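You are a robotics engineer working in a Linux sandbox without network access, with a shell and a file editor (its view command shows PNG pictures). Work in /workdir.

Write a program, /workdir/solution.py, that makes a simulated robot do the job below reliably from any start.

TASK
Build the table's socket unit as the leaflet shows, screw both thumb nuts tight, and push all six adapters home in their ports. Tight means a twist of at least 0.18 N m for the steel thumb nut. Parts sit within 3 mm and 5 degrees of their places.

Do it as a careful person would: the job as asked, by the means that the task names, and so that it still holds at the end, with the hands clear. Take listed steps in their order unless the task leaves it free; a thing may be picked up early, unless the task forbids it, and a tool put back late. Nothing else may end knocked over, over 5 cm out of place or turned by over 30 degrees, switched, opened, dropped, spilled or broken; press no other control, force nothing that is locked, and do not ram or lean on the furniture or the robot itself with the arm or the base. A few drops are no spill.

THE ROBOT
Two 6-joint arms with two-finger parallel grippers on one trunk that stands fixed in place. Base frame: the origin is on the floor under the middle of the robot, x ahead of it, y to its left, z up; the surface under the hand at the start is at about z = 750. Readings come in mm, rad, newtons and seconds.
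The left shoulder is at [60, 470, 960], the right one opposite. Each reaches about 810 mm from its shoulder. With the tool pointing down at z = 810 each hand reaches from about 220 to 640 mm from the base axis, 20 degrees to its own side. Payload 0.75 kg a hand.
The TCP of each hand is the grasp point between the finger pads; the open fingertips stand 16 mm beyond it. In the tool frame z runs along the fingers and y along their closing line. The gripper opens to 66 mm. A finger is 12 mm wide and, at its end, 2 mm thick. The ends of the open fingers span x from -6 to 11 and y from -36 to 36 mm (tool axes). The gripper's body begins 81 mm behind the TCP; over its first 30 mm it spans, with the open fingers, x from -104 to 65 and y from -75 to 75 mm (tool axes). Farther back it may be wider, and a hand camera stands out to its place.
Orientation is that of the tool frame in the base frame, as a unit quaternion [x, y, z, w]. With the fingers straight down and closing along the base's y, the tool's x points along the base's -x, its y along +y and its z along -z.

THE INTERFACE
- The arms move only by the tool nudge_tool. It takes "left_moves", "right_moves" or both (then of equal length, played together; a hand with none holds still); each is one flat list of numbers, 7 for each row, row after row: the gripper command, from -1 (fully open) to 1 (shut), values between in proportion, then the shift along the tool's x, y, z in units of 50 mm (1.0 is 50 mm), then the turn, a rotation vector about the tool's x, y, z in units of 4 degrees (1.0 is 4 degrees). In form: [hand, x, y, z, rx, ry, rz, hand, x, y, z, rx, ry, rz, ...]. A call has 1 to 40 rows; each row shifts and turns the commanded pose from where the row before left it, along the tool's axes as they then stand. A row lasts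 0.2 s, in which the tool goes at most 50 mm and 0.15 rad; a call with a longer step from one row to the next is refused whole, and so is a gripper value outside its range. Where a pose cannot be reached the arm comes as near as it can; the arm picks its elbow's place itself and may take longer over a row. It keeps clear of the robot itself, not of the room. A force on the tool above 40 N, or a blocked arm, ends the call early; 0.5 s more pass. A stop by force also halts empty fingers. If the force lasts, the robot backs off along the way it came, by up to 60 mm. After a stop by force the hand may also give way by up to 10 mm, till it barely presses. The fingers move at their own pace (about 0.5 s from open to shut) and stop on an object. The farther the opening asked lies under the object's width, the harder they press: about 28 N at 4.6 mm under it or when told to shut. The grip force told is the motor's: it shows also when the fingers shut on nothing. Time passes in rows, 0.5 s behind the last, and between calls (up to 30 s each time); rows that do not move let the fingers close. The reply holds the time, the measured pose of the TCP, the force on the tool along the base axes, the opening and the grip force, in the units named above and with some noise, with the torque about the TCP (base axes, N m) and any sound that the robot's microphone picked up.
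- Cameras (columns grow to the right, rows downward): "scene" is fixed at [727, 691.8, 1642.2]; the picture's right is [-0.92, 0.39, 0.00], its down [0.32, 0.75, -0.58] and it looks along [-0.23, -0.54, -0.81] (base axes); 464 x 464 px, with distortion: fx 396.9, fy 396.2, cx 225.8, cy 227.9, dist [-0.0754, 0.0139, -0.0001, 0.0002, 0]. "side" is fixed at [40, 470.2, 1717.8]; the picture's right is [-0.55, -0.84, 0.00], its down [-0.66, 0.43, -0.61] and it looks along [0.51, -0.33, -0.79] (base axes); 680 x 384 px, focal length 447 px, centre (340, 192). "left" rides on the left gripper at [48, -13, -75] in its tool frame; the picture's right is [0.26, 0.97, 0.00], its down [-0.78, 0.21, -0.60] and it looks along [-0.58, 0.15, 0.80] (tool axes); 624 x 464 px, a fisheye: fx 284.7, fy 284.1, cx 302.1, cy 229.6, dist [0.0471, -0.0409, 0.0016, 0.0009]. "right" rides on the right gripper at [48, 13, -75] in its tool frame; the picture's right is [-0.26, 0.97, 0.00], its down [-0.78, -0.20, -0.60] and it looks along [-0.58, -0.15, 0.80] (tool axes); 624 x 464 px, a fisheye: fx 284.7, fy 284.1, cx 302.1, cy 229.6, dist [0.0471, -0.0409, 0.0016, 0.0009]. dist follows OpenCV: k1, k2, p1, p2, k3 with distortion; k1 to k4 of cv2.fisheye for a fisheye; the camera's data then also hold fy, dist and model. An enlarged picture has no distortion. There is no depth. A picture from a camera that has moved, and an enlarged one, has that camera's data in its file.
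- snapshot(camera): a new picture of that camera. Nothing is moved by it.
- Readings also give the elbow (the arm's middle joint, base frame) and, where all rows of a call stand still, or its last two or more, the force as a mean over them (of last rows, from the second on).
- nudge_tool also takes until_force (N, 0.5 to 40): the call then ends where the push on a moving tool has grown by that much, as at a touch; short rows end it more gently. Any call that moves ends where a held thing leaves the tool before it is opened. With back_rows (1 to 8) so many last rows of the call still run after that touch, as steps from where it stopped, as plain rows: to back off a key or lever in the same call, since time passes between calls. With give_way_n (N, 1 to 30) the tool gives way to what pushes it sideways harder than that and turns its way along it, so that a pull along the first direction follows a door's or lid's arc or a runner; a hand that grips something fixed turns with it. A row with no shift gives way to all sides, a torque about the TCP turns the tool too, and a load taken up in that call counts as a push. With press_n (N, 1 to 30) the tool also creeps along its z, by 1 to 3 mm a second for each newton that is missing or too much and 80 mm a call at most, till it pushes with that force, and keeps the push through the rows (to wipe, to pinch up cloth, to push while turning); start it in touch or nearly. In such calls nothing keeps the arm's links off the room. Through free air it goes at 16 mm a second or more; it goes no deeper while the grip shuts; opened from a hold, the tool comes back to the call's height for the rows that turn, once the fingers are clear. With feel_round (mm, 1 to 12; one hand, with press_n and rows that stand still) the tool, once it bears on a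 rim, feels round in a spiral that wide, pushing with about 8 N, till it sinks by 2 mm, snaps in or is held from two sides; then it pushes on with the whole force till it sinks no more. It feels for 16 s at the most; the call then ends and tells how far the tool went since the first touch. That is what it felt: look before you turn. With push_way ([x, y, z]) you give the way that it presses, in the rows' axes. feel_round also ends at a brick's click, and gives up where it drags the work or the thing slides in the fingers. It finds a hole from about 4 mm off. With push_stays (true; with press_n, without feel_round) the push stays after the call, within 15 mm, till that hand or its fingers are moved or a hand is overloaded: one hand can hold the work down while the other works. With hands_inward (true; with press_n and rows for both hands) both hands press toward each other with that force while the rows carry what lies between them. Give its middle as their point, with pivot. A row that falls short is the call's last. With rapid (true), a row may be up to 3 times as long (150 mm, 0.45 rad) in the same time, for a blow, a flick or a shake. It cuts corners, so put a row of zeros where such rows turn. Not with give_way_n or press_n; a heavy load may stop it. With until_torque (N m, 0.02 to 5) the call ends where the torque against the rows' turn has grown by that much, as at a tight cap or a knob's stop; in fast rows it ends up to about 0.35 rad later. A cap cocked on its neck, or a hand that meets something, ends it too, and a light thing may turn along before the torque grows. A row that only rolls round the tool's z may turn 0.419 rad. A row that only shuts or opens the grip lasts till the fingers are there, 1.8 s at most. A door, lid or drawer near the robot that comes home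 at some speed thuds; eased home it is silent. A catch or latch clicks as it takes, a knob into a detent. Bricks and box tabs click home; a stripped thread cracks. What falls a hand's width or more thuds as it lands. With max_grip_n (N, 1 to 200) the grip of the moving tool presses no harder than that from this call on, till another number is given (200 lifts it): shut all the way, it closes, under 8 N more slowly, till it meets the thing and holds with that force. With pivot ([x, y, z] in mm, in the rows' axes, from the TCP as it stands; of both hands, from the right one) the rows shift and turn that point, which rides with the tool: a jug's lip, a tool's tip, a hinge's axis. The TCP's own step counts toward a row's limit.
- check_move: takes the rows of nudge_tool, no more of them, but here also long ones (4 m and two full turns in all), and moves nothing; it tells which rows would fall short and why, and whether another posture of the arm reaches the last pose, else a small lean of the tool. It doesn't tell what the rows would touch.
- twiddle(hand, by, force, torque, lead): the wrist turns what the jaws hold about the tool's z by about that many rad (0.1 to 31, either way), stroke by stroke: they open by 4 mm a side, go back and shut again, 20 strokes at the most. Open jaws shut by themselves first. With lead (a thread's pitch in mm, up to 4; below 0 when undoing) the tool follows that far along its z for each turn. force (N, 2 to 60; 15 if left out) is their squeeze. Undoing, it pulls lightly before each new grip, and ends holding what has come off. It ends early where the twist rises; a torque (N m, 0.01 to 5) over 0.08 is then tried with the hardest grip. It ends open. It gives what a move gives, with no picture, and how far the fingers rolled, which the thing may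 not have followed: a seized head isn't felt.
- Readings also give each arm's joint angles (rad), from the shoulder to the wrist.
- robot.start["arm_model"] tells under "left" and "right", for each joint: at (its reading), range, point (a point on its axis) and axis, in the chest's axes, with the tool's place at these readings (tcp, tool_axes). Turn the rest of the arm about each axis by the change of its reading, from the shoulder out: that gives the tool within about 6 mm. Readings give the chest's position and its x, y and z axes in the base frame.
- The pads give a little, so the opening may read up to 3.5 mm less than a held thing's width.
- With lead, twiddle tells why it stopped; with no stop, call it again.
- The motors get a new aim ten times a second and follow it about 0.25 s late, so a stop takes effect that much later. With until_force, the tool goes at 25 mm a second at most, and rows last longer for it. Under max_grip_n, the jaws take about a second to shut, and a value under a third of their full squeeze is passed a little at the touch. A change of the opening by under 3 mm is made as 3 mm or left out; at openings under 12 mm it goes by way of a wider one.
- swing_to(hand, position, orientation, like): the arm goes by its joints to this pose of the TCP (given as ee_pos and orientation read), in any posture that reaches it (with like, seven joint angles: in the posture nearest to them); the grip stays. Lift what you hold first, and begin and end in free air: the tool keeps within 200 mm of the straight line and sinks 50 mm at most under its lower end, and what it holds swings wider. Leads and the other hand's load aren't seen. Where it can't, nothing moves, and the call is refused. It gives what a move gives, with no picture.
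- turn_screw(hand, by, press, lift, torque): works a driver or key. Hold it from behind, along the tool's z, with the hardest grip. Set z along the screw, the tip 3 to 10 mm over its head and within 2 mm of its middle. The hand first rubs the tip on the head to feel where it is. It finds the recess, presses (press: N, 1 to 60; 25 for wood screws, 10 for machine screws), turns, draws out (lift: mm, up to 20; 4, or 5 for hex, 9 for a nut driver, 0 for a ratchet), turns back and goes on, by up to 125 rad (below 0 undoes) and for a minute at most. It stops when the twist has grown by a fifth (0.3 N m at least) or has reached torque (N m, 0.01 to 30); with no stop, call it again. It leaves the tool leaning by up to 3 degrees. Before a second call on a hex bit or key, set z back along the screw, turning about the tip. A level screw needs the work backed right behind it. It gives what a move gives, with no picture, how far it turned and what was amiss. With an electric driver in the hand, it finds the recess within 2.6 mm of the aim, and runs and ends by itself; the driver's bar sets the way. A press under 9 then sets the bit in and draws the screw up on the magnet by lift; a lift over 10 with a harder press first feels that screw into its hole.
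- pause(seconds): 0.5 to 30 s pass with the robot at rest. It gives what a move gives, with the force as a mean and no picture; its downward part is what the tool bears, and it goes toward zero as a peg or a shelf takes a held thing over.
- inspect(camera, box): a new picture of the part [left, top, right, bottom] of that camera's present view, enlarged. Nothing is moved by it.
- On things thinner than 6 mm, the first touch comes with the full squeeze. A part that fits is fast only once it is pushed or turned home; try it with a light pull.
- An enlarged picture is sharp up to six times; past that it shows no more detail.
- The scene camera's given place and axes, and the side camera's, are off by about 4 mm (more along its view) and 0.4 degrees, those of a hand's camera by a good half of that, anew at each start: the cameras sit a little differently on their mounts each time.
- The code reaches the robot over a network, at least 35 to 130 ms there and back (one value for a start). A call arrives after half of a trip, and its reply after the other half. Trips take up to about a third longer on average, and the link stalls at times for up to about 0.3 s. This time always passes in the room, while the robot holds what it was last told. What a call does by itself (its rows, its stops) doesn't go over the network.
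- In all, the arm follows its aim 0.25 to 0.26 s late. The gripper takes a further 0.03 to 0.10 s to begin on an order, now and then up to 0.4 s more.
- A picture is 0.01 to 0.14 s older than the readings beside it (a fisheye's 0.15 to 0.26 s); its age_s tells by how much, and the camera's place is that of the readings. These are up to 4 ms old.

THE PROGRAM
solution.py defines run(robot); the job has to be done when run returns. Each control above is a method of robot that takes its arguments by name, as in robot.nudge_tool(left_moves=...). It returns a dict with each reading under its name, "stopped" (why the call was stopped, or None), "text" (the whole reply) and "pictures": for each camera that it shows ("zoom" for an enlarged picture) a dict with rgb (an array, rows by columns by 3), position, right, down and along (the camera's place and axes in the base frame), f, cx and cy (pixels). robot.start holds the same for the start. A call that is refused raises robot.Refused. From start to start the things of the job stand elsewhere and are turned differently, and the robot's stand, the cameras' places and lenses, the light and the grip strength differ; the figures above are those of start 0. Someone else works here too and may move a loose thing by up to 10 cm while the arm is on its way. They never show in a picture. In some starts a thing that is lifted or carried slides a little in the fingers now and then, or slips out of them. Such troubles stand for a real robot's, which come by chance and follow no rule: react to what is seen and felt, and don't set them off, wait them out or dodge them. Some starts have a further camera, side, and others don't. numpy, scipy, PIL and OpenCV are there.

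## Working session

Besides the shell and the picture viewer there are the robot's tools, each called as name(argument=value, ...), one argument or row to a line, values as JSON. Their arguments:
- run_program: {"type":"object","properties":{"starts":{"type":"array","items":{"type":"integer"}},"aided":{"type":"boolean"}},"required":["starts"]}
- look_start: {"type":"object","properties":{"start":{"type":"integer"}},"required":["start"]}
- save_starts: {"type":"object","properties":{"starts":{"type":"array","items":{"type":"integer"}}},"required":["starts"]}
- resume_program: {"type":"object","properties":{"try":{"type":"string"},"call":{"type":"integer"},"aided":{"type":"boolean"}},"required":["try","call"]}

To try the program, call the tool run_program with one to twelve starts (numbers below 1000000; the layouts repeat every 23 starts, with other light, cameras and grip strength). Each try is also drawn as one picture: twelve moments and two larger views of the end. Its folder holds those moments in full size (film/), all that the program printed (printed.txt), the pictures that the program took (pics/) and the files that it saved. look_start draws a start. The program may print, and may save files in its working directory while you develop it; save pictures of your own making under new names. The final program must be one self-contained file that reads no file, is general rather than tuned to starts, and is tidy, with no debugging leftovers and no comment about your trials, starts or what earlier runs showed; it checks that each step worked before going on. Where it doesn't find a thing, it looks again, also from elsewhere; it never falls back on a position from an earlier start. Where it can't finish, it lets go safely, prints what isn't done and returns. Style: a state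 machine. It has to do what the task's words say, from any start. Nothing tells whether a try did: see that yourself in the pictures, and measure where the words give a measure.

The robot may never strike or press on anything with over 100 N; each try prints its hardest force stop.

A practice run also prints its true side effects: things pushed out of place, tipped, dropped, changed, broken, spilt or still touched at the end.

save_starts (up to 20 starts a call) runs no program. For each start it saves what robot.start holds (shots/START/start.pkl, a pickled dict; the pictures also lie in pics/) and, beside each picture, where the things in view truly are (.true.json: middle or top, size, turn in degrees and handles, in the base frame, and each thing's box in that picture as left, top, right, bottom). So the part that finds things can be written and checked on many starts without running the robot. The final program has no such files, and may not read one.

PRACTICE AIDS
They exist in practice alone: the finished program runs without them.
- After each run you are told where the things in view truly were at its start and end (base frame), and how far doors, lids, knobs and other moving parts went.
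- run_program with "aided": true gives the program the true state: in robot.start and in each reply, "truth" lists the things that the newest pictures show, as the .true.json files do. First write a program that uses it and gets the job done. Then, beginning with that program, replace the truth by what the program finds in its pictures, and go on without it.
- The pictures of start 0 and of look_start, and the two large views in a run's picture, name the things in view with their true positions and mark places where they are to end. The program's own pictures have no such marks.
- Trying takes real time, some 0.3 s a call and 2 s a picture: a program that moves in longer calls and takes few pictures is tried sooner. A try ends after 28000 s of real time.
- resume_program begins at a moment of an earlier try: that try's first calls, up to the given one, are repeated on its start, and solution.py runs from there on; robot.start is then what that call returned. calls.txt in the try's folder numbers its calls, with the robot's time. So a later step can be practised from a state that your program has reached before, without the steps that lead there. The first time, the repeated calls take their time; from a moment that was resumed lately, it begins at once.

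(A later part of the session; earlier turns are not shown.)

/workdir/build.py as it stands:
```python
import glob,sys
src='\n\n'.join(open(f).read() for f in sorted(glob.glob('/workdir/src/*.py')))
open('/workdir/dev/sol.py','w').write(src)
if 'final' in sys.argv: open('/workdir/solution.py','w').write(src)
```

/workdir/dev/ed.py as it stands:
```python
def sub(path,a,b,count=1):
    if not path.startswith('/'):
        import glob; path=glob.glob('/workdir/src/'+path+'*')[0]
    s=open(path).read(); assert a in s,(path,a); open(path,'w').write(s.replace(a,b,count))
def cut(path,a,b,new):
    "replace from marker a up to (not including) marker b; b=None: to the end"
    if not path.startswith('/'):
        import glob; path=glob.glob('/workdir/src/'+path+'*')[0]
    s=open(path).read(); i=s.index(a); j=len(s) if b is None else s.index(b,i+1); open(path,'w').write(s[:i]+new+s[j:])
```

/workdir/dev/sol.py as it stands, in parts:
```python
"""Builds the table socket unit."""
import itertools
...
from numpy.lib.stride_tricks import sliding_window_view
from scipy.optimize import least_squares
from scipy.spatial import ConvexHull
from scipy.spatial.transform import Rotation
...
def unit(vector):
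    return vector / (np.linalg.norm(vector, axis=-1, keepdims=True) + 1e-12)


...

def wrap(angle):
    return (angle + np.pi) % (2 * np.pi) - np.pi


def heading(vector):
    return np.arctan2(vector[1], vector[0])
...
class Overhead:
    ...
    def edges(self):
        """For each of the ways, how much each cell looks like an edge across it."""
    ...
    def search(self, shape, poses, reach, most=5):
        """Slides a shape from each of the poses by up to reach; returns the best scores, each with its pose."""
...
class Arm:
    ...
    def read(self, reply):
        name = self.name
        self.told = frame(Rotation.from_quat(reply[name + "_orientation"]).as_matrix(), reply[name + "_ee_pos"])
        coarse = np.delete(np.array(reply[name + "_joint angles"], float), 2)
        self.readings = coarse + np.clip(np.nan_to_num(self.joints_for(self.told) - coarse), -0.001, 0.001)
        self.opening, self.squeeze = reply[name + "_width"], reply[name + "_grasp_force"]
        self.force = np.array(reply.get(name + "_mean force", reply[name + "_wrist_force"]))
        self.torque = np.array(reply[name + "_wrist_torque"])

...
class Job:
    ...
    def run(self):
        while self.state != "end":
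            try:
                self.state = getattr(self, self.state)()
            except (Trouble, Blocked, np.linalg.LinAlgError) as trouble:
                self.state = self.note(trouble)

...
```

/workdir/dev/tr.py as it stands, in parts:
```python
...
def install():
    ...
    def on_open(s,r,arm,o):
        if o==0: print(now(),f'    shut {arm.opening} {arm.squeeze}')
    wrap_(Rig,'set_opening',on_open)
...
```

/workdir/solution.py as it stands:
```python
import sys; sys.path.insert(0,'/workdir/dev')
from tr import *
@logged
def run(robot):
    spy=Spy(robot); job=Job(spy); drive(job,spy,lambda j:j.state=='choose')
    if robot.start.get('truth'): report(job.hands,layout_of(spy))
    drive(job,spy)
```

```bash
cd /workdir && cat src/20_shapes.py; sed -n 120,260p src/30_vision.py; cat src/35_search.py
```

```text
# ---------------------------------------------------------------- shapes of the things

HUES = {"red": 358, "orange": 24, "yellow": 48, "green": 128, "blue": 218}
TINTS = ["any", "dark", "light", *HUES]
GLANCING, SHEEN = 0.13, 0.2
WAYS = np.array([(np.cos(angle), np.sin(angle)) for angle in np.arange(16) * np.pi / 8])


class Shape:
    """A thing as the cameras see it: points along its edges, and the solids that hide them."""

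    def __init__(self, spacing):
        self.spacing = spacing
        self.solids = []
        self.boxes = []
        self._rows, self._corners = [], []

    def _add(self, point, along, face_a, face_b, radius, flat, tint):
        self._rows.append(np.r_[point, unit(along), face_a, face_b, radius, flat, TINTS.index(tint)])

    def edge(self, a, b, face_a, face_b, tint="any", radius=0.0, flat=False, trim=0.0):
        """An edge between two faces. A flat one is the border of a mark: face_b points out of it."""
        a, b = np.array(a, float), np.array(b, float)
        a, b = a + trim * unit(b - a), b - trim * unit(b - a)
        count = max(2, round(norm(b - a) / self.spacing))
        for k in range(count):
            self._add(a + (b - a) * (k + 0.5) / count, b - a, face_a, face_b, radius, flat, tint)

    def mark(self, x, y, half_x, half_y, z, tint="any", trim=0.3):
        """A rectangle on a face that looks up."""
        for side in (-1, 1):
            self.edge((x - half_x, y + side * half_y, z), (x + half_x, y + side * half_y, z),
                      Z, side * Y, tint, flat=True, trim=trim)
            self.edge((x + side * half_x, y - half_y, z), (x + side * half_x, y + half_y, z),
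                      Z, side * X, tint, flat=True, trim=trim)

    def ring(self, x, y, z, radius, tint="any", count=12, face=Z, flat=True):
        for angle in np.arange(count) * 2 * np.pi / count:
            out = np.array([np.cos(angle), np.sin(angle), 0])
            self._add(np.array([x, y, z]) + radius * out, np.cross(Z, out), face, out, 0, flat, tint)

    def rod(self, x, y, z0, z1, radius, tint="any", solid=True):
        """The two outlines of an upright cylinder."""
        for side in (-1, 1):
            self.edge((x, y, z0), (x, y, z1), 0 * Z, 0 * Z, tint, radius=side * radius)
        if solid:
            self.solid((x - 0.7 * radius, y - 0.7 * radius, z0), (x + 0.7 * radius, y + 0.7 * radius, z1))

    def band(self, width, depth, z0, z1, radius, tint):
        """A stripe round an upright box of that tint."""
        x, y = width / 2, depth / 2
        for (z, out), side in itertools.product(((z0, Z), (z1, -Z)), (-1, 1)):
            self.edge((radius - x, side * y, z), (x - radius, side * y, z), side * Y, out, tint, flat=True)
            self.edge((side * x, radius - y, z), (side * x, y - radius, z), side * X, out, tint, flat=True)

    def solid(self, low, high):
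        self.solids.append(box_planes(np.add(low, 0.05), np.subtract(high, 0.05)))

    def block(self, low, high, tint="any", radius=0.0, foot=True):
        """A box whose edges are rounded by radius."""
        limits = np.array([np.add(low, radius), np.subtract(high, radius)], float)
        for along in range(3):
            first, second = (along + 1) % 3, (along + 2) % 3
            for i, j in itertools.product((0, 1), repeat=2):
                face_a, face_b = np.eye(3)[first] * (2 * i - 1), np.eye(3)[second] * (2 * j - 1)
                if foot or min(face_a[2], face_b[2]) >= 0:
                    ends = limits.copy()
                    ends[:, first], ends[:, second] = limits[i, first], limits[j, second]
                    self.edge(ends[0], ends[1], face_a, face_b, tint, radius, trim=0.5)
        for signs in itertools.product((-1, 1), (-1, 1), (-1, 1) if foot else (1,)):
            if radius > 2:
                middle = np.where(np.array(signs) < 0, *limits)
                self._corners.append(np.r_[middle, signs, radius, TINTS.index(tint)])
        self.solid(np.add(low, 0.45 * radius), np.subtract(high, 0.45 * radius))
        self.boxes.append((np.array(low, float), np.array(high, float)))

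    def done(self, own_solids=None):
        """own_solids are those that hide its own edges, if it has windows."""
        self.own_solids = self.solids if own_solids is None else own_solids
        rows = np.array(self._rows)
        self.points, self.along = rows[:, 0:3], rows[:, 3:6]
        self.face_a, self.face_b = rows[:, 6:9], rows[:, 9:12]
        self.radius, self.flat, self.tint = rows[:, 12], rows[:, 13] > 0, rows[:, 14].astype(int)
        self.glossy = (self.radius > 2) & np.isin(self.tint, (TINTS.index("green"), TINTS.index("blue")))
        self.corners = np.reshape(self._corners, (-1, 8))
        return self

    def _round_corners(self, eye):
        view = unit(eye - self.corners[:, :3])[:, None]
        first = unit(np.cross(view, (0.3, 0.5, 0.8)))
        out = WAYS[:, :1] * first + WAYS[:, 1:] * np.cross(view, first)
        corner, way = np.nonzero((out * self.corners[:, None, 3:6] > 0).all(2))
        out, rows = out[corner, way], self.corners[corner]
        return (rows[:, :3] + rows[:, 6:7] * out, np.cross(view[corner, 0], out), out, rows[:, 7].astype(int),
                np.zeros(len(rows), bool))

    def seen_from(self, eye):
        """The edges that face an eye: points, their ways, outward ways, tints, and which are creases.

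        A dark glossy face mirrors what is behind it when the view glances along it: then it doesn't count as seen."""
        view = unit(eye - self.points)
        a, b = (self.face_a * view).sum(1), (self.face_b * view).sum(1)
        rod = ~self.face_a.any(1)
        glancing = GLANCING * self.glossy
        crease = (a > glancing) & (b > glancing) & ~self.flat
        keep = np.where(self.flat, a > 0.12, np.maximum(a, b) > np.maximum(glancing, 0.03)) | rod
        keep &= ~(crease & (self.radius > 1.0))
        out = np.cross(self.along, view)
        keep &= np.arange(len(keep)) * 0.618 % 1 < 1.15 * np.linalg.norm(out, axis=1)
        out = unit(out)
        lean = np.where(self.flat[:, None], self.face_b, self.face_a + self.face_b)
        out *= np.where(rod, np.sign(self.radius), np.sign((out * lean).sum(1)))[:, None]
        offset = np.where(crease[:, None], unit(lean), out)
        mirrored = (np.minimum(a, b) > 0) & (np.minimum(a, b) <= glancing)
        points = self.points + offset * (np.abs(self.radius) - SHEEN * mirrored)[:, None]
        rows = points[keep], self.along[keep], out[keep], self.tint[keep], crease[keep]
        return tuple(map(np.concatenate, zip(rows, self._round_corners(eye)))) if len(self.corners) else rows


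def hidden(eye, points, solids):
    """Which points have one of the convex solids between them and the eye."""
    out = np.zeros(len(points), bool)
    for planes in solids:
        at_point = points @ planes[:, :3].T + planes[:, 3]
        slope = (planes[:, :3] @ eye + planes[:, 3]) - at_point
        crossing = -at_point / np.where(np.abs(slope) < 1e-9, 1e-9, slope)
        enter = np.where(slope < 0, crossing, 0).max(1)
        leave = np.where(slope < 0, 1, crossing).min(1)
        out |= np.maximum(enter, 0) < np.minimum(leave, 1)
    return out


# The housing's axes: origin on the table under its middle, x toward the orange bay, z up.
BAYS = {"black": -110.7, "white": -70.8, "red": -21.9, "blue": 18.0, "green": 48.9, "yellow": 79.8,
        "orange": 110.7}
MODULE_WIDTH = {colour: 45.0 if colour in ("white", "red") else 27.0 for colour in BAYS}
BAY_FLOOR, RIM, STUD_X, COLLAR_TOP, ROOF_TOP, STUD_TOP = 8.0, 25.1, 142.9, 37.5, 42.5, 59.6
LABEL_Y, LABEL_Z = -38.15, 3.6


def housing_shape(bays=True):
    shape = Shape(4.0)
    shape.block((-162.4, -44.8, 0), (162.4, 44.8, 3.3), foot=False)
    shape.block((-153.5, -26.15, 3.3), (153.5, 26.15, RIM), foot=False)
    for colour, x in BAYS.items():
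        half = MODULE_WIDTH[colour] / 2
        if bays:
            shape.mark(x, 0, half + 0.7, 23.25, RIM)
        if colour != "black":
            shape.mark(x, LABEL_Y, half - 1.93, 5.1, LABEL_Z, "light" if colour == "white" else colour)
    for x in (-STUD_X, STUD_X):
        shape.rod(x, 0, RIM + 1, COLLAR_TOP, 7.0)
        shape.rod(x, 0, COLLAR_TOP + 4, STUD_TOP - 1, 3.0)
        shape.ring(x, 0, COLLAR_TOP, 7.0)
    return shape.done()


# A module's axes: origin in the middle of its foot, x along the row of bays.
MODULE_DEPTH, SHOULDER, MODULE_TOP, HEAD_DEPTH = 45.0, 30.0, 42.0, 39.0
PORTS = {"blue": (6.9, 3.5), "green": (8.3, 3.4), "yellow": (7.2, 5.0)}
PIN_X = 9.5


def tint_of(colour):
    return colour if colour in HUES else "any"


def module_shape(colour, body=True):
    """Without its body, only the port or the button on its top."""
    shape, x, y = Shape(1.5), MODULE_WIDTH[colour] / 2, MODULE_DEPTH / 2
    if body:
        shape.block((-x, -y, 0), (x, y, SHOULDER), tint_of(colour), 1.8)
        shape.block((2 - x, -HEAD_DEPTH / 2, SHOULDER - 2), (x - 2, HEAD_DEPTH / 2, MODULE_TOP), tint_of(colour), 1.8, False)
    if colour in PORTS:
        shape.mark(0, 0, *PORTS[colour], MODULE_TOP)
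    elif colour == "orange":
        shape.ring(0, 0, MODULE_TOP, 2.25, "dark")
    elif colour == "black":
        shape.ring(0, 0, MODULE_TOP + 0.3, 9.1, count=24)
        shape.ring(0, 0, MODULE_TOP + 2.2, 6.9, "red", 24)
    else:
        for side in (-1, 1):
            shape.ring(side * PIN_X, 0, MODULE_TOP, 2.9, "dark", 16)
    return shape.done()


# A plug's axes: origin in the middle of the face that meets the module, z up its body.
Plug = namedtuple("Plug", "width depth height tip")
PLUGS = {"white": Plug(36, 22, 42, 19), "red": Plug(36, 22, 42, 19), "blue": Plug(18, 9, 40, 9),
         "green": Plug(21, 11, 50, 9), "yellow": Plug(19, 17, 40, 13), "orange": Plug(16, 12, 36, 14)}
CHARGERS = ("white", "red")


def plug_shape(colour):
    shape, (width, depth, height, tip) = Shape(1.3), PLUGS[colour]
    shape.block((-width / 2, -depth / 2, 0), (width / 2, depth / 2, height), tint_of(colour), 3.0)
    shape.band(width + 0.3, depth + 0.3, 0.74 * height - 0.85, 0.74 * height + 0.85, 3.0, tint_of(colour))
    if colour in CHARGERS:
        for side in (-1, 1):
            shape.rod(side * PIN_X, 0, 2.5 - tip, -1, 1.9)
    return shape.done()


# A thumb nut's axes: origin in the middle of its hub's underside, z up through the head.
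NUT_RADIUS, NUT_HEIGHT, HUB_RADIUS, HUB_HEIGHT, BORE = 13.0, 16.0, 7.8, 4.5, 3.35


def nut_shape():
    shape = Shape(1.2)
    shape.rod(0, 0, HUB_HEIGHT + 1.5, NUT_HEIGHT - 1.5, NUT_RADIUS - 0.2)
    shape.rod(0, 0, 0.5, HUB_HEIGHT - 0.5, HUB_RADIUS)
    shape.ring(0, 0, NUT_HEIGHT, BORE, "dark", 32)
    shape.ring(0, 0, NUT_HEIGHT, NUT_RADIUS - 0.85, count=44, flat=False)
    shape.ring(0, 0, HUB_HEIGHT + 0.4, NUT_RADIUS - 0.5, count=28, face=-Z, flat=False)
    shape.ring(0, 0, 0, HUB_RADIUS, count=20, face=-Z, flat=False)
    shape.boxes.append((np.array([-12.0, -12.0, 0.0]), np.array([12.0, 12.0, NUT_HEIGHT])))
    return shape.done()


# The hood's axes: like the housing's, with the origin at the level of its lower edges.
HOOD_X, HOOD_Y, HOOD_TOP, HOOD_ROOF, HOOD_RIM = 156.6, 29.5, 20.7, 4.5, 9.0


def hood_pieces():
    """The hood's rims and ribs, and its two sides, as boxes."""
    roof, inner = HOOD_TOP - HOOD_ROOF, HOOD_Y - HOOD_RIM
    edges = [-HOOD_X, *(x + side * (MODULE_WIDTH[colour] / 2 - 1) for colour, x in BAYS.items() for side in (-1, 1)), HOOD_X]
    pieces = [((left, -inner, roof), (right, inner, HOOD_TOP)) for left, right in zip(edges[::2], edges[1::2])]
    for near, far in ((-HOOD_Y, -inner), (inner, HOOD_Y)):
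        pieces.append(((-HOOD_X, near, 0), (HOOD_X, far, HOOD_TOP)))
    return pieces


def hood_shape(windows=BAYS):
    """In its seat the hood shows no windows, as the modules fill them."""
    shape, roof, inner = Shape(1.5), HOOD_TOP - HOOD_ROOF, HOOD_Y - HOOD_RIM
    shape.block((-HOOD_X, -HOOD_Y, roof), (HOOD_X, HOOD_Y, HOOD_TOP), foot=False)
    for side in (-1, 1):
        shape.edge((-HOOD_X, side * HOOD_Y, 0), (HOOD_X, side * HOOD_Y, 0), side * Y, -Z, "dark")
        shape.ring(side * STUD_X, 0, HOOD_TOP, 4.0, count=16)
        for colour, x in windows.items():
            half = MODULE_WIDTH[colour] / 2 - 1
            shape.edge((x - half, side * inner, HOOD_TOP), (x + half, side * inner, HOOD_TOP), Z, -side * Y)
            for z, face in ((HOOD_TOP, Z), (roof, -Z)):
                shape.edge((x + side * half, -inner, z), (x + side * half, inner, z), face, -side * X, "dark")
    shape.solids = []
    shape.solid((-HOOD_X, -HOOD_Y, 0), (HOOD_X, HOOD_Y, HOOD_TOP))
    shape.boxes = [(np.array([-HOOD_X, -HOOD_Y, 0]), np.array([HOOD_X, HOOD_Y, HOOD_TOP]))]
    return shape.done([box_planes(np.add(low, 0.05) * (1, 1, 0) + (0, 0, roof + 0.05), np.subtract(high, 0.05))
                       for low, high in hood_pieces()])


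# One finger in the tool's axes, its y counted outward from half the opening.
FINGER_PIECES = [
    [(x, y, z) for xs, ys, z in (((-4.5, 5.5), (1.8, 2.6), 16), ((-20, 19), (6.6, 20), -39))
     for x in xs for y in ys],
    [(x, y, z) for xs, ys, z in (((-20, 19), (6.6, 20), -39), ((-24, 28), (8.8, 23), -50),
                                 ((-25, 29), (9.3, 23), -60), ((-19, 19), (9.3, 23), -81))
     for x in xs for y in ys]]
FINGER_SOLIDS = [hull_planes(np.array(piece) * (1, side, 1), 1.5) for side in (-1, 1) for piece in FINGER_PIECES]


def finger_solids(opening):
    sides = (-1, -1, 1, 1)
    fingers = [planes_in(shift(y=side * opening / 2), planes) for side, planes in zip(sides, FINGER_SOLIDS)]
    return fingers + [box_planes((-28, -75, -105), (28, 75, -79))]
        elif tint != "any":
            rises = beside(profile[rows], 2).sum(2) > beside(profile[rows], -2).sum(2)
            strength[rows] *= np.where(creases[rows, None] | (rises == (tint == "dark")), 1, 0.1)
    left, mid, right = change[:, :-2], change[:, 1:-1], change[:, 2:]
    strength = np.where((mid > left) & (mid >= right), strength[:, 1:-1], 0)
    offsets = reach[rim + 1:-rim - 1] + 0.5 * step * (left - right) / np.minimum(left - 2 * mid + right, -1e-6)
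    best = np.argsort(-strength, axis=1)[:, :count]
    return np.take_along_axis(offsets, best, 1), np.take_along_axis(strength, best, 1)


Fit = namedtuple("Fit", "pose doubt support count evidence")
Fit.__doc__ = """A fitted pose and its covariance, the share of the edges in view that were found,
their number, and the information that the picture alone gives."""
NO_FIT = Fit(None, None, 0.0, 0, None)
EDGE_NOISE = 1.5


def uncrowded(pixels, cell=5):
    """Picks one of the pixels in each small square of the picture."""
    picked = np.zeros(len(pixels), bool)
    picked[np.unique(pixels // cell @ (1, 1000), return_index=True)[1]] = True
    return picked


def fit_shape(picture, shape, pose, doubt, solids=(), tries=40, widest=45.0):
    """Moves a shape from a guessed pose in the room till its edges lie on the picture's.

    doubt is the covariance of the guess against the camera; solids may hide parts of the shape."""
    to_camera = inverse(picture.pose)
    first = local = to_camera @ pose
    columns = np.linalg.cholesky(carried(to_camera, doubt) + np.diag([1e-12] * 3 + [1e-8] * 3))
    blockers = picture.blockers + [planes_in(to_camera, planes) for planes in solids]
    random = np.random.default_rng(0)
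    z, window = np.zeros(6), None
    for stage in range(6):
        eye = inverse(local)[:3, 3]
        points, along, out, tints, creases = shape.seen_from(eye)
        spots = apply(local, points)
        pixels = picture.project(spots)
        keep = (spots[:, 2] > 5) & picture.inside(pixels)
        keep[keep] = uncrowded(pixels[keep])
        keep[keep] = ~hidden(eye, points[keep], shape.own_solids)
        keep[keep] = ~hidden(np.zeros(3), spots[keep], blockers)
        if keep.sum() < 8:
            return Fit(pose, doubt, 0.0, 0, np.zeros((6, 6)))
        spots, pixels, tints, creases = spots[keep], pixels[keep], tints[keep], creases[keep]
        slope = np.stack([picture.project(spots + 0.01 * axis) - pixels for axis in (X, Y, Z)], -1) / 0.01
        way, outward = (np.einsum("nij,nj->ni", slope, v[keep] @ local[:3, :3].T) for v in (along, out))
        normals = unit(way[:, ::-1] * (1, -1))
        normals *= np.where((normals * outward).sum(1) < 0, -1, 1)[:, None]
        pull = np.einsum("ni,nij->nj", normals, slope)
        plain = np.c_[np.cross(spots, pull), pull]
        rows = plain @ columns
        if window is None:
            window = float(np.clip(2.2 * np.percentile(np.linalg.norm(rows, axis=1), 70), 3.0, widest))
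        scale = picture.f / np.median(np.linalg.norm(spots, axis=1))
        offsets, strengths = edge_candidates(picture, pixels, normals, tints, creases, window, scale)
        starts = np.zeros((1, 6))
        if window > 5 and stage < 2:
            share = 1.0 if stage == 0 else window / (2.2 * np.percentile(np.linalg.norm(rows, axis=1), 70))
            starts = np.r_[starts, random.normal(size=(tries, 6)) * min(share, 1.0)]
        step, weights = settle_edges(rows, offsets, strengths, z, starts, window, np.clip(0.15 * scale, 0.8, 1.3))
        z = z + step
        local = small_move(columns @ z) @ first
        if window <= 3.0 and stage > 0 and np.abs(rows @ step).max() < 1.0:
            break
        window = max(3.0, window / 2.5)
    information = (rows.T * weights) @ rows / EDGE_NOISE ** 2
    left = columns @ np.linalg.inv(information + np.eye(6)) @ columns.T
    back = adjoint(to_camera)
    evidence = back.T @ ((plain.T * weights) @ plain) @ back / EDGE_NOISE ** 2
    return Fit(picture.pose @ local, carried(picture.pose, left), float(weights.mean()), len(weights), evidence)


def settle_edges(rows, offsets, strengths, z, starts, window, finest):
    """From several starts, the step that lays most edge points on candidates, and each point's weight."""
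    steps = starts.copy()
    products = (rows[:, :, None] * rows[:, None, :]).reshape(len(rows), 36)
    blur = max(window / 3.5, finest)
    last = max(window / 12, finest)
    while True:
        for _ in range(4):
            miss = offsets[None] - (steps @ rows.T)[:, :, None]
            near = strengths[None] * np.exp(-0.5 * np.minimum((miss / blur) ** 2, 30))
            total = near.sum(2)
            weights = total / (total + 0.15)
            mean_miss = (near * miss).sum(2) / (total + 1e-9)
            variance = max(EDGE_NOISE, 1.5 * blur) ** 2
            normal = (weights @ products).reshape(-1, 6, 6) / variance + np.eye(6)
            pull = (weights * mean_miss) @ rows / variance - (z + steps)
            steps = steps + np.linalg.solve(normal, pull[:, :, None])[:, :, 0]
        scores = np.log1p(np.minimum(total, 1) / 0.3).sum(1) - 1.0 * ((z + steps) ** 2).sum(1)
        order = np.argsort(-scores)
        if blur <= last:
            return steps[order[0]], np.minimum(weights[order[0]] * 1.15, 1)
        steps = steps[order[:max(3, len(order) // 3)]]
        blur = max(blur / 1.8, last)


def colour_blobs(picture, colour, least=6):
    """Patches of one of the parts' colours: (middle pixel, area, pixels) for each."""
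    if not hasattr(picture, "hues"):
        picture.hues = hue_and_depth(picture.rgb)
    mask = (likeness(*picture.hues, colour) > 0.6).astype(np.uint8)
    count, labels, stats, middles = cv2.connectedComponentsWithStats(mask, connectivity=4)
    blobs = []
    for k in range(1, count):
        left, top, width, height, area = stats[k]
        if area >= least:
            rows, cols = np.nonzero(labels[top:top + height, left:left + width] == k)
            blobs.append((middles[k], area, np.c_[cols + left, rows + top]))
    return blobs


def label_rows(picture, table_z):
    """Guesses of the housing's pose from rows of coloured patches that are spaced like its labels."""
    patches = {}
    for colour in HUES:
        spots = [picture.on_level(middle, table_z + LABEL_Z) for middle, _, _ in colour_blobs(picture, colour)]
        patches[colour] = np.array([s[:2] for s in spots if 250 < s[0] < 850 and abs(s[1]) < 500]).reshape(-1, 2)
    guesses = []
    for one, two in itertools.combinations(sorted(HUES, key=BAYS.get), 2):
        for a, b in itertools.product(patches[one], patches[two]):
            way = (b - a) / (BAYS[two] - BAYS[one])
            if not 0.75 < norm(way) < 1.3:
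                continue
            misses = [np.linalg.norm(spots - (a + way * (BAYS[colour] - BAYS[one])), axis=1).min(initial=99)
                      for colour, spots in patches.items()]
            score = sum(max(0.0, 1 - miss / 9) for miss in misses)
            if score > 2.3:
                origin = (a + b) / 2 - unit(way) * (BAYS[one] + BAYS[two]) / 2
                pose = shift(*origin, table_z) @ turn(Z, heading(way)) @ shift(y=-LABEL_Y)
                guesses.append((score, pose))
    kept = []
    for _, pose in sorted(guesses, key=lambda guess: -guess[0]):
        if all(norm(pose[:2, 3] - other[:2, 3]) > 15 for other in kept):
            kept.append(pose)
    return kept[:3]
# ---------------------------------------------------------------- searching a picture for a shape

UNSEEN = 0.3


class Overhead:
    """A square of one level of the room, as a picture shows it, redrawn from straight above."""

    def __init__(self, picture, centre, half, step, solids=()):
        self.picture, self.centre, self.step = picture, np.asarray(centre, float), step
        self.half = int(np.ceil(half / step))
        xs = np.arange(-self.half, self.half + 1) * step
        self.points = self.centre + np.stack(np.broadcast_arrays(xs[None], xs[:, None], 0.0), -1)
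        blur = 0.4 * step * picture.f / norm(self.centre - picture.pose[:3, 3])
        source = cv2.GaussianBlur(picture.rgb, (0, 0), blur) if blur > 0.7 else picture.rgb
        self.rgb = cv2.remap(source, picture.pixels(self.points).astype(np.float32), None, cv2.INTER_LINEAR,
                             borderMode=cv2.BORDER_REPLICATE)
        self.seen = self.shown(solids)
        self._edges, self._responses = None, {}

    def shown(self, solids):
        """Which cells the picture shows, with none of the solids before them."""
        coarse, nearest = self.points[1::3, 1::3], np.arange(len(self.points)) // 3
        seen = self.picture.shows(coarse.reshape(-1, 3), solids).reshape(coarse.shape[:2])
        return seen.take(nearest, 0, mode="clip").take(nearest, 1, mode="clip")

    def cells(self, points):
        """Columns and rows at which points of the room appear."""
        eye = self.picture.pose[:3, 3]
        flat = eye + (points - eye) * (self.centre[2] - eye[2]) / (points[..., 2:] - eye[2])
        return (flat - self.centre)[..., :2] / self.step + self.half

    @staticmethod
    def _beside(image, way):
        carry = np.float32([[1, 0, -way[0]], [0, 1, -way[1]]])
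        return cv2.warpAffine(image, carry, image.shape[1::-1], borderMode=cv2.BORDER_REPLICATE)

    def edges(self):
        """For each of the ways, how much each cell looks like an edge across it."""
        if self._edges is None:
            dx, dy = (cv2.Sobel(self.rgb, cv2.CV_32F, *order, ksize=3) / 4 for order in ((1, 0), (0, 1)))
            xx, xy, yy = (dx * dx).sum(2), (dx * dy).sum(2), (dy * dy).sum(2)
            contrast = (xx + yy) / (0.035 + 0.06 * self.rgb.mean(2)) ** 2
            across = [(c * c * xx + 2 * c * s * xy + s * s * yy) / (xx + yy + 1e-9) for c, s in WAYS[:8]]
            self._edges = [(contrast / (1 + contrast) * share ** 4).astype(np.float32) for share in across]
        return self._edges * 2

    def response(self, tint, crease):
        """Like edges, for the edges of a thing of this tint."""
        if (tint, crease) not in self._responses:
            like = likeness(*hue_and_depth(self.rgb), tint) if tint in HUES else self.rgb.mean(2)
            maps = []
            for way, edge in zip(WAYS, self.edges()):
                inner, outer = self._beside(like, -1.5 * way), self._beside(like, 1.5 * way)
                if tint in HUES:
                    edge = edge * inner * (0.7 * outer if crease else 1 - 0.65 * outer)
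                elif tint != "any" and not crease:
                    edge = edge * np.where((outer > inner) == (tint == "dark"), 1, 0.1)
                edge = edge.astype(np.float32)
                edge = np.maximum(edge, 0.8 * cv2.dilate(edge, np.ones((3, 3), np.uint8)))
                maps.append(np.where(self.seen, edge, np.float32(UNSEEN)))
            self._responses[tint, crease] = np.array(maps)
        return self._responses[tint, crease]

    def search(self, shape, poses, reach, most=5):
        """Slides a shape from each of the poses by up to reach; returns the best scores, each with its pose."""
        eye, span = self.picture.pose[:3, 3], int(reach / self.step)
        found = []
        for pose in poses:
            own_eye = apply(inverse(pose), eye)
            rows = shape.seen_from(own_eye)
            every = max(1, len(rows[0]) // 130)
            points, along, out, tints, creases = (row[::every] for row in rows)
            spots = apply(pose, points)
            cells = self.cells(spots)
            way, outward = (self.cells(spots + 0.1 * v @ pose[:3, :3].T) - cells for v in (along, out))
            normals = way[:, ::-1] * (1, -1)
            normals *= np.where((normals * outward).sum(1) < 0, -1, 1)[:, None]
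            ways = (normals @ WAYS.T).argmax(1)
            cols, lines = np.round(cells).astype(int).T - span
            keep = (np.minimum(cols, lines) >= 0) & (np.maximum(cols, lines) <= 2 * (self.half - span))
            keep &= ~hidden(own_eye, points, shape.own_solids)
            if keep.sum() < 12:
                continue
            scores = np.zeros((2 * span + 1,) * 2, np.float32)
            for tint, crease in set(zip(tints[keep], creases[keep])):
                these = keep & (tints == tint) & (creases == crease)
                windows = sliding_window_view(self.response(TINTS[tint], crease), scores.shape, (1, 2))
                scores += windows[ways[these], lines[these], cols[these]].sum(0)
            line, col = np.unravel_index(scores.argmax(), scores.shape)
            scale = (spots[:, 2].mean() - eye[2]) / (self.centre[2] - eye[2])
            step = np.array([col - span, line - span, 0]) * self.step * scale
            found.append((float(scores.max() / keep.sum()), moved(pose, step)))
        best = []
        for score, pose in sorted(found, key=lambda entry: -entry[0]):
            if len(best) < most and all(norm(rotvec(inverse(pose) @ other)) > rad(13)
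                                        or norm(pose[:3, 3] - other[:3, 3]) > 6 * self.step for _, other in best):
                best.append((score, pose))
        return best
```

```bash
cd /workdir/dev && python3 - <<'E'
from ed import *
sub('90',"except (Trouble, Blocked, np.linalg.LinAlgError) as trouble:","except (Trouble, Blocked, ValueError) as trouble:")
sub('00','"""Builds the table socket unit."""','''"""Builds the table socket unit: seven modules, the hood, two thumb nuts and six adapters.

The hands' cameras find each thing by fitting its edges. Sightings of the housing calibrate the arms. The job itself
is the state machine at the end of this file. Lengths are in mm, forces in newtons and torques in N m."""''')
E
cd .. && python3 -c "import numpy as np; print(issubclass(np.linalg.LinAlgError,ValueError))" && python3 build.py final && python3 - <<'E'
import ast,re
src=open('/workdir/solution.py').read(); t=ast.parse(src)
names=[n.name for n in ast.walk(t) if isinstance(n,(ast.FunctionDef,ast.ClassDef))]
consts=[x.id for n in t.body if isinstance(n,ast.Assign) for tg in n.targets for x in ast.walk(tg) if isinstance(x,ast.Name)]
imps=[a.asname or a.name for n in t.body if isinstance(n,(ast.Import,ast.ImportFrom)) for a in n.names]
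print('unused:',[n for n in set(names+consts+imps) if len(re.findall(r'\b'+n+r'\b',src))<2])
attrs=set(re.findall(r'self\.(\w+)',src)); print('attrs once:',[a for a in attrs if len(re.findall(r'\b'+a+r'\b',src))<2])
print('longest line',max(map(len,src.split('\n'))),'lines',src.count('\n'))
print([l for l in src.split('\n') if re.search(r'open\(|pickle|truth|/workdir|print\(|start [0-9]|run [0-9]',l)])
E
cp solution.py /tmp/solution_final_2110.py
```

```text
True
unused: ['least_squares', 'wrap']
attrs once: ['squeeze']
longest line 139 lines 2920
['            print(f"Not done: {\', \'.join(left)}. The last trouble: {self.troubles[self.part][-1]}.")', '            print("The socket unit is built, both nuts are tight and all six adapters are home.")']
```

```bash
cd /workdir/dev && grep -l "least_squares\|wrap(" *.py | tr '\n' ' '; python3 - <<'E'
from ed import *
sub('00',"from scipy.optimize import least_squares\n","")
sub('10','''def wrap(angle):
    return (angle + np.pi) % (2 * np.pi) - np.pi


''','')
sub('40','''        self.opening, self.squeeze = reply[name + "_width"], reply[name + "_grasp_force"]''','''        self.opening = reply[name + "_width"]''')
sub('/workdir/dev/tr.py',"shut {arm.opening} {arm.squeeze}","shut {arm.opening}")
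E
cd .. && awk 'length>120 {print FILENAME":"FNR":"length": "$0}' src/*.py
```

```text
ba.py sol.py t2.py src/20_shapes.py:173:125:         shape.block((2 - x, -HEAD_DEPTH / 2, SHOULDER - 2), (x - 2, HEAD_DEPTH / 2, MODULE_TOP), tint_of(colour), 1.8, False)
src/20_shapes.py:227:125:     edges = [-HOOD_X, *(x + side * (MODULE_WIDTH[colour] / 2 - 1) for colour, x in BAYS.items() for side in (-1, 1)), HOOD_X]
src/55_things.py:18:122:     """By the top and the foot, for a part that lies on one of these faces. beyond is the pads' height over its middle."""
src/55_things.py:34:138:             grasps.append(Grasp(pinch(near + (0, 0, 33 + 6 * np.cos(rad(tilt)) + 4 * np.sin(rad(abs(tilt)))), yaw, tilt), head, cost + 2))
src/55_things.py:57:123:     return [Grasp(pinch((0, 0, 11 if abs(tilt) <= 90 else 6.3), yaw, tilt), 2 * NUT_RADIUS, (min(abs(tilt), 60) / 40) ** 2)
src/55_things.py:66:125:         for x, y in itertools.product((BAYS[colour] for colour in ("white", "red", "blue", "green", "yellow")), (-rim, rim)):
src/55_things.py:107:122:         parts = [part for part in parts if part.kind == self.kind and part.colour in self.slots and part.pose[2, 2] > 0.9]
src/55_things.py:119:123:             if self.pose is not None and self.kind == "plug" and norm((part.pose[:3, 3] - apply(self.pose, slot))[:2]) < 6:
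src/55_things.py:131:126:             Tray("plug", [((-45, -112, 0), (135, -35, 8)), ((-45, -35, 0), (135, 135, PLUG_TRAY_TOP))], [(0, -80), (85, -80)],
src/55_things.py:179:126:             return [pose for axis in (X, Y)[:1 if self.kind == "nut" else 2] for pose in tilted(axis, (22, 45, 68, 112, 140))]
src/55_things.py:196:124:         """The faces on which the part can be laid down between two carries; hold is its pose in a hand, if it is in one."""
src/55_things.py:227:126:             + [Part("plug", colour, plug_shape(colour), plug_grasps(colour), either_way(BAYS[colour], BAY_FLOOR + MODULE_TOP))
src/60_plan.py:41:123:         self.arm, self.grasps, self.pose, self.obstacles, self.own, self.seated = arm, grasps, pose, obstacles, own, seated
src/60_plan.py:80:130:         return [(part.pose @ turn(Z, rad(angle)), 0.0) for angle in (range(0, 360, 15) if part.pose[2, 2] < -0.7 else (0, 5, 10))]
src/60_plan.py:102:122:         return np.array([[stance.costs for stance in stances] for stances in places], np.float32).reshape(len(places), -1)
src/70_bench.py:12:126: LEAFLET_BOXES = [(shift(y=150) @ turn(X, -rad(15)), (-195, 0, 0), (195, 20, 340)), (np.eye(4), (-195, 150, 0), (195, 345, 5))]
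src/70_bench.py:66:122:         return box_solids(self.fixed_boxes(), -0.4) + [planes for thing in self.known(*skip) for planes in thing.solids()]
src/70_bench.py:119:125:         gaps = {other: own.gaps(other.pose, other.balls, reach)[0] for other in self.lying(part) if other.in_housing is None}
src/70_bench.py:147:132:         fits = [self.fit_housing_at(picture, guess, spread(guess, (5, 5, 4), (8, 8, 25))) for guess in label_rows(picture, TABLE_Z)]
src/70_bench.py:188:121:         """Tries a plug a little higher or lower, at the distance where it was: a low view hardly tells the two apart."""
src/70_bench.py:225:132:         near = [latest] * (arm.load_in_view is not arm.first_in_view) + [latest @ shift(x=mm) for mm in (-6, -3, 3, 6) if ribs_show]
src/70_bench.py:229:123:                        for angles in ((0, -15, 15, -30, 30), (-45, 45, -60, 60, -75, 75, -90, 90) * (part.kind == "plug")))
src/70_bench.py:234:127:                                                  ([latest], loose, caution + 0.1, 0.62), (slid, loose / 3, caution + 0.2, 0.4),
src/70_bench.py:239:139:                     score, best, strayed = fit.support - handicap, fit, guess is not taken[0] and guess is not latest or doubt is not tight
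src/70_bench.py:251:131:         return [] if arm.load is None else [planes_in(picture.pose @ arm.load_in_view, planes) for planes in arm.load.shape.solids]
src/75_lookout.py:31:127:         tone = 3.5 * np.sqrt(np.abs(cv2.cornerMinEigenVal(np.minimum(value, 1.5), 7))) * local_mean(plain, free, 2 * size) ** 3
src/75_lookout.py:186:128:             qualities.append(seen * np.clip((rays[:, 2] / distance - 0.5) / 0.25, 0, 1) * np.clip((560 - distance) / 160, 0, 1))
src/75_lookout.py:215:126:         for part in sorted(self.missing(), key=lambda part: (part.tone not in HUES, part.kind != "hood", part.kind == "nut")):
src/75_lookout.py:217:121:                 if part.pose is None and not any(tone == part.tone and norm(spot - other) < 20 for tone, other in tried):
src/75_lookout.py:304:128:         return (norm(ray) < 260 + part.radius and unit(ray)[2] < -0.7 and arm.camera.inside(arm.camera.project(local), 20).all()
src/80_hands.py:5:124:               for tilt in range(-60, 61, 10) for lean in range(-45, 46, 15) if np.cos(rad(tilt)) * np.cos(rad(lean)) > 0.49]
src/80_hands.py:34:121:         play, _ = finger_room(self.obstacles(part), own_obstacle(part, part.pose), step.source @ grasp.pose, grasp.width)
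src/80_hands.py:68:123:         """Brings the open fingers round a part, lining them up first if they have little play. Tells if they got there."""
src/80_hands.py:142:122:         costs = np.where(room > 0, 2 * askew + np.abs(tools[:, 2, 1]) + 0.5 * np.exp(-np.abs(room) / 0.1) + drops, np.inf)
src/80_hands.py:194:126:         """A module that is held by one end is aimed toward that end: on a rim at the other, it would swing in the fingers."""
src/80_hands.py:268:126:         height = self.height_in_seat(self.rig.picture(arm, apply(seat, np.r_[corners, corners + most * Z])), part, seat, most)
src/80_hands.py:286:125:         too_dark = part.tone == "white" and picture.colours(picture.pixels(body_points(part, best.pose))[None]).mean() < 0.45
src/85_nuts.py:44:123:         """Looks from above where the housing lies by now. Returns the stroke as it has to go, and the way to its start."""
src/90_job.py:122:124:         self.part.fast = self.hands.insert(self.arm, min(self.part.seats, key=lambda seat: norm(seat[:3, 0] - goal[:3, 0])))
src/90_job.py:128:122:         at_hand = self.arm is not None and (hands.in_reach_of_view(self.arm, part) or hands.in_plain_view(self.arm, part))
```

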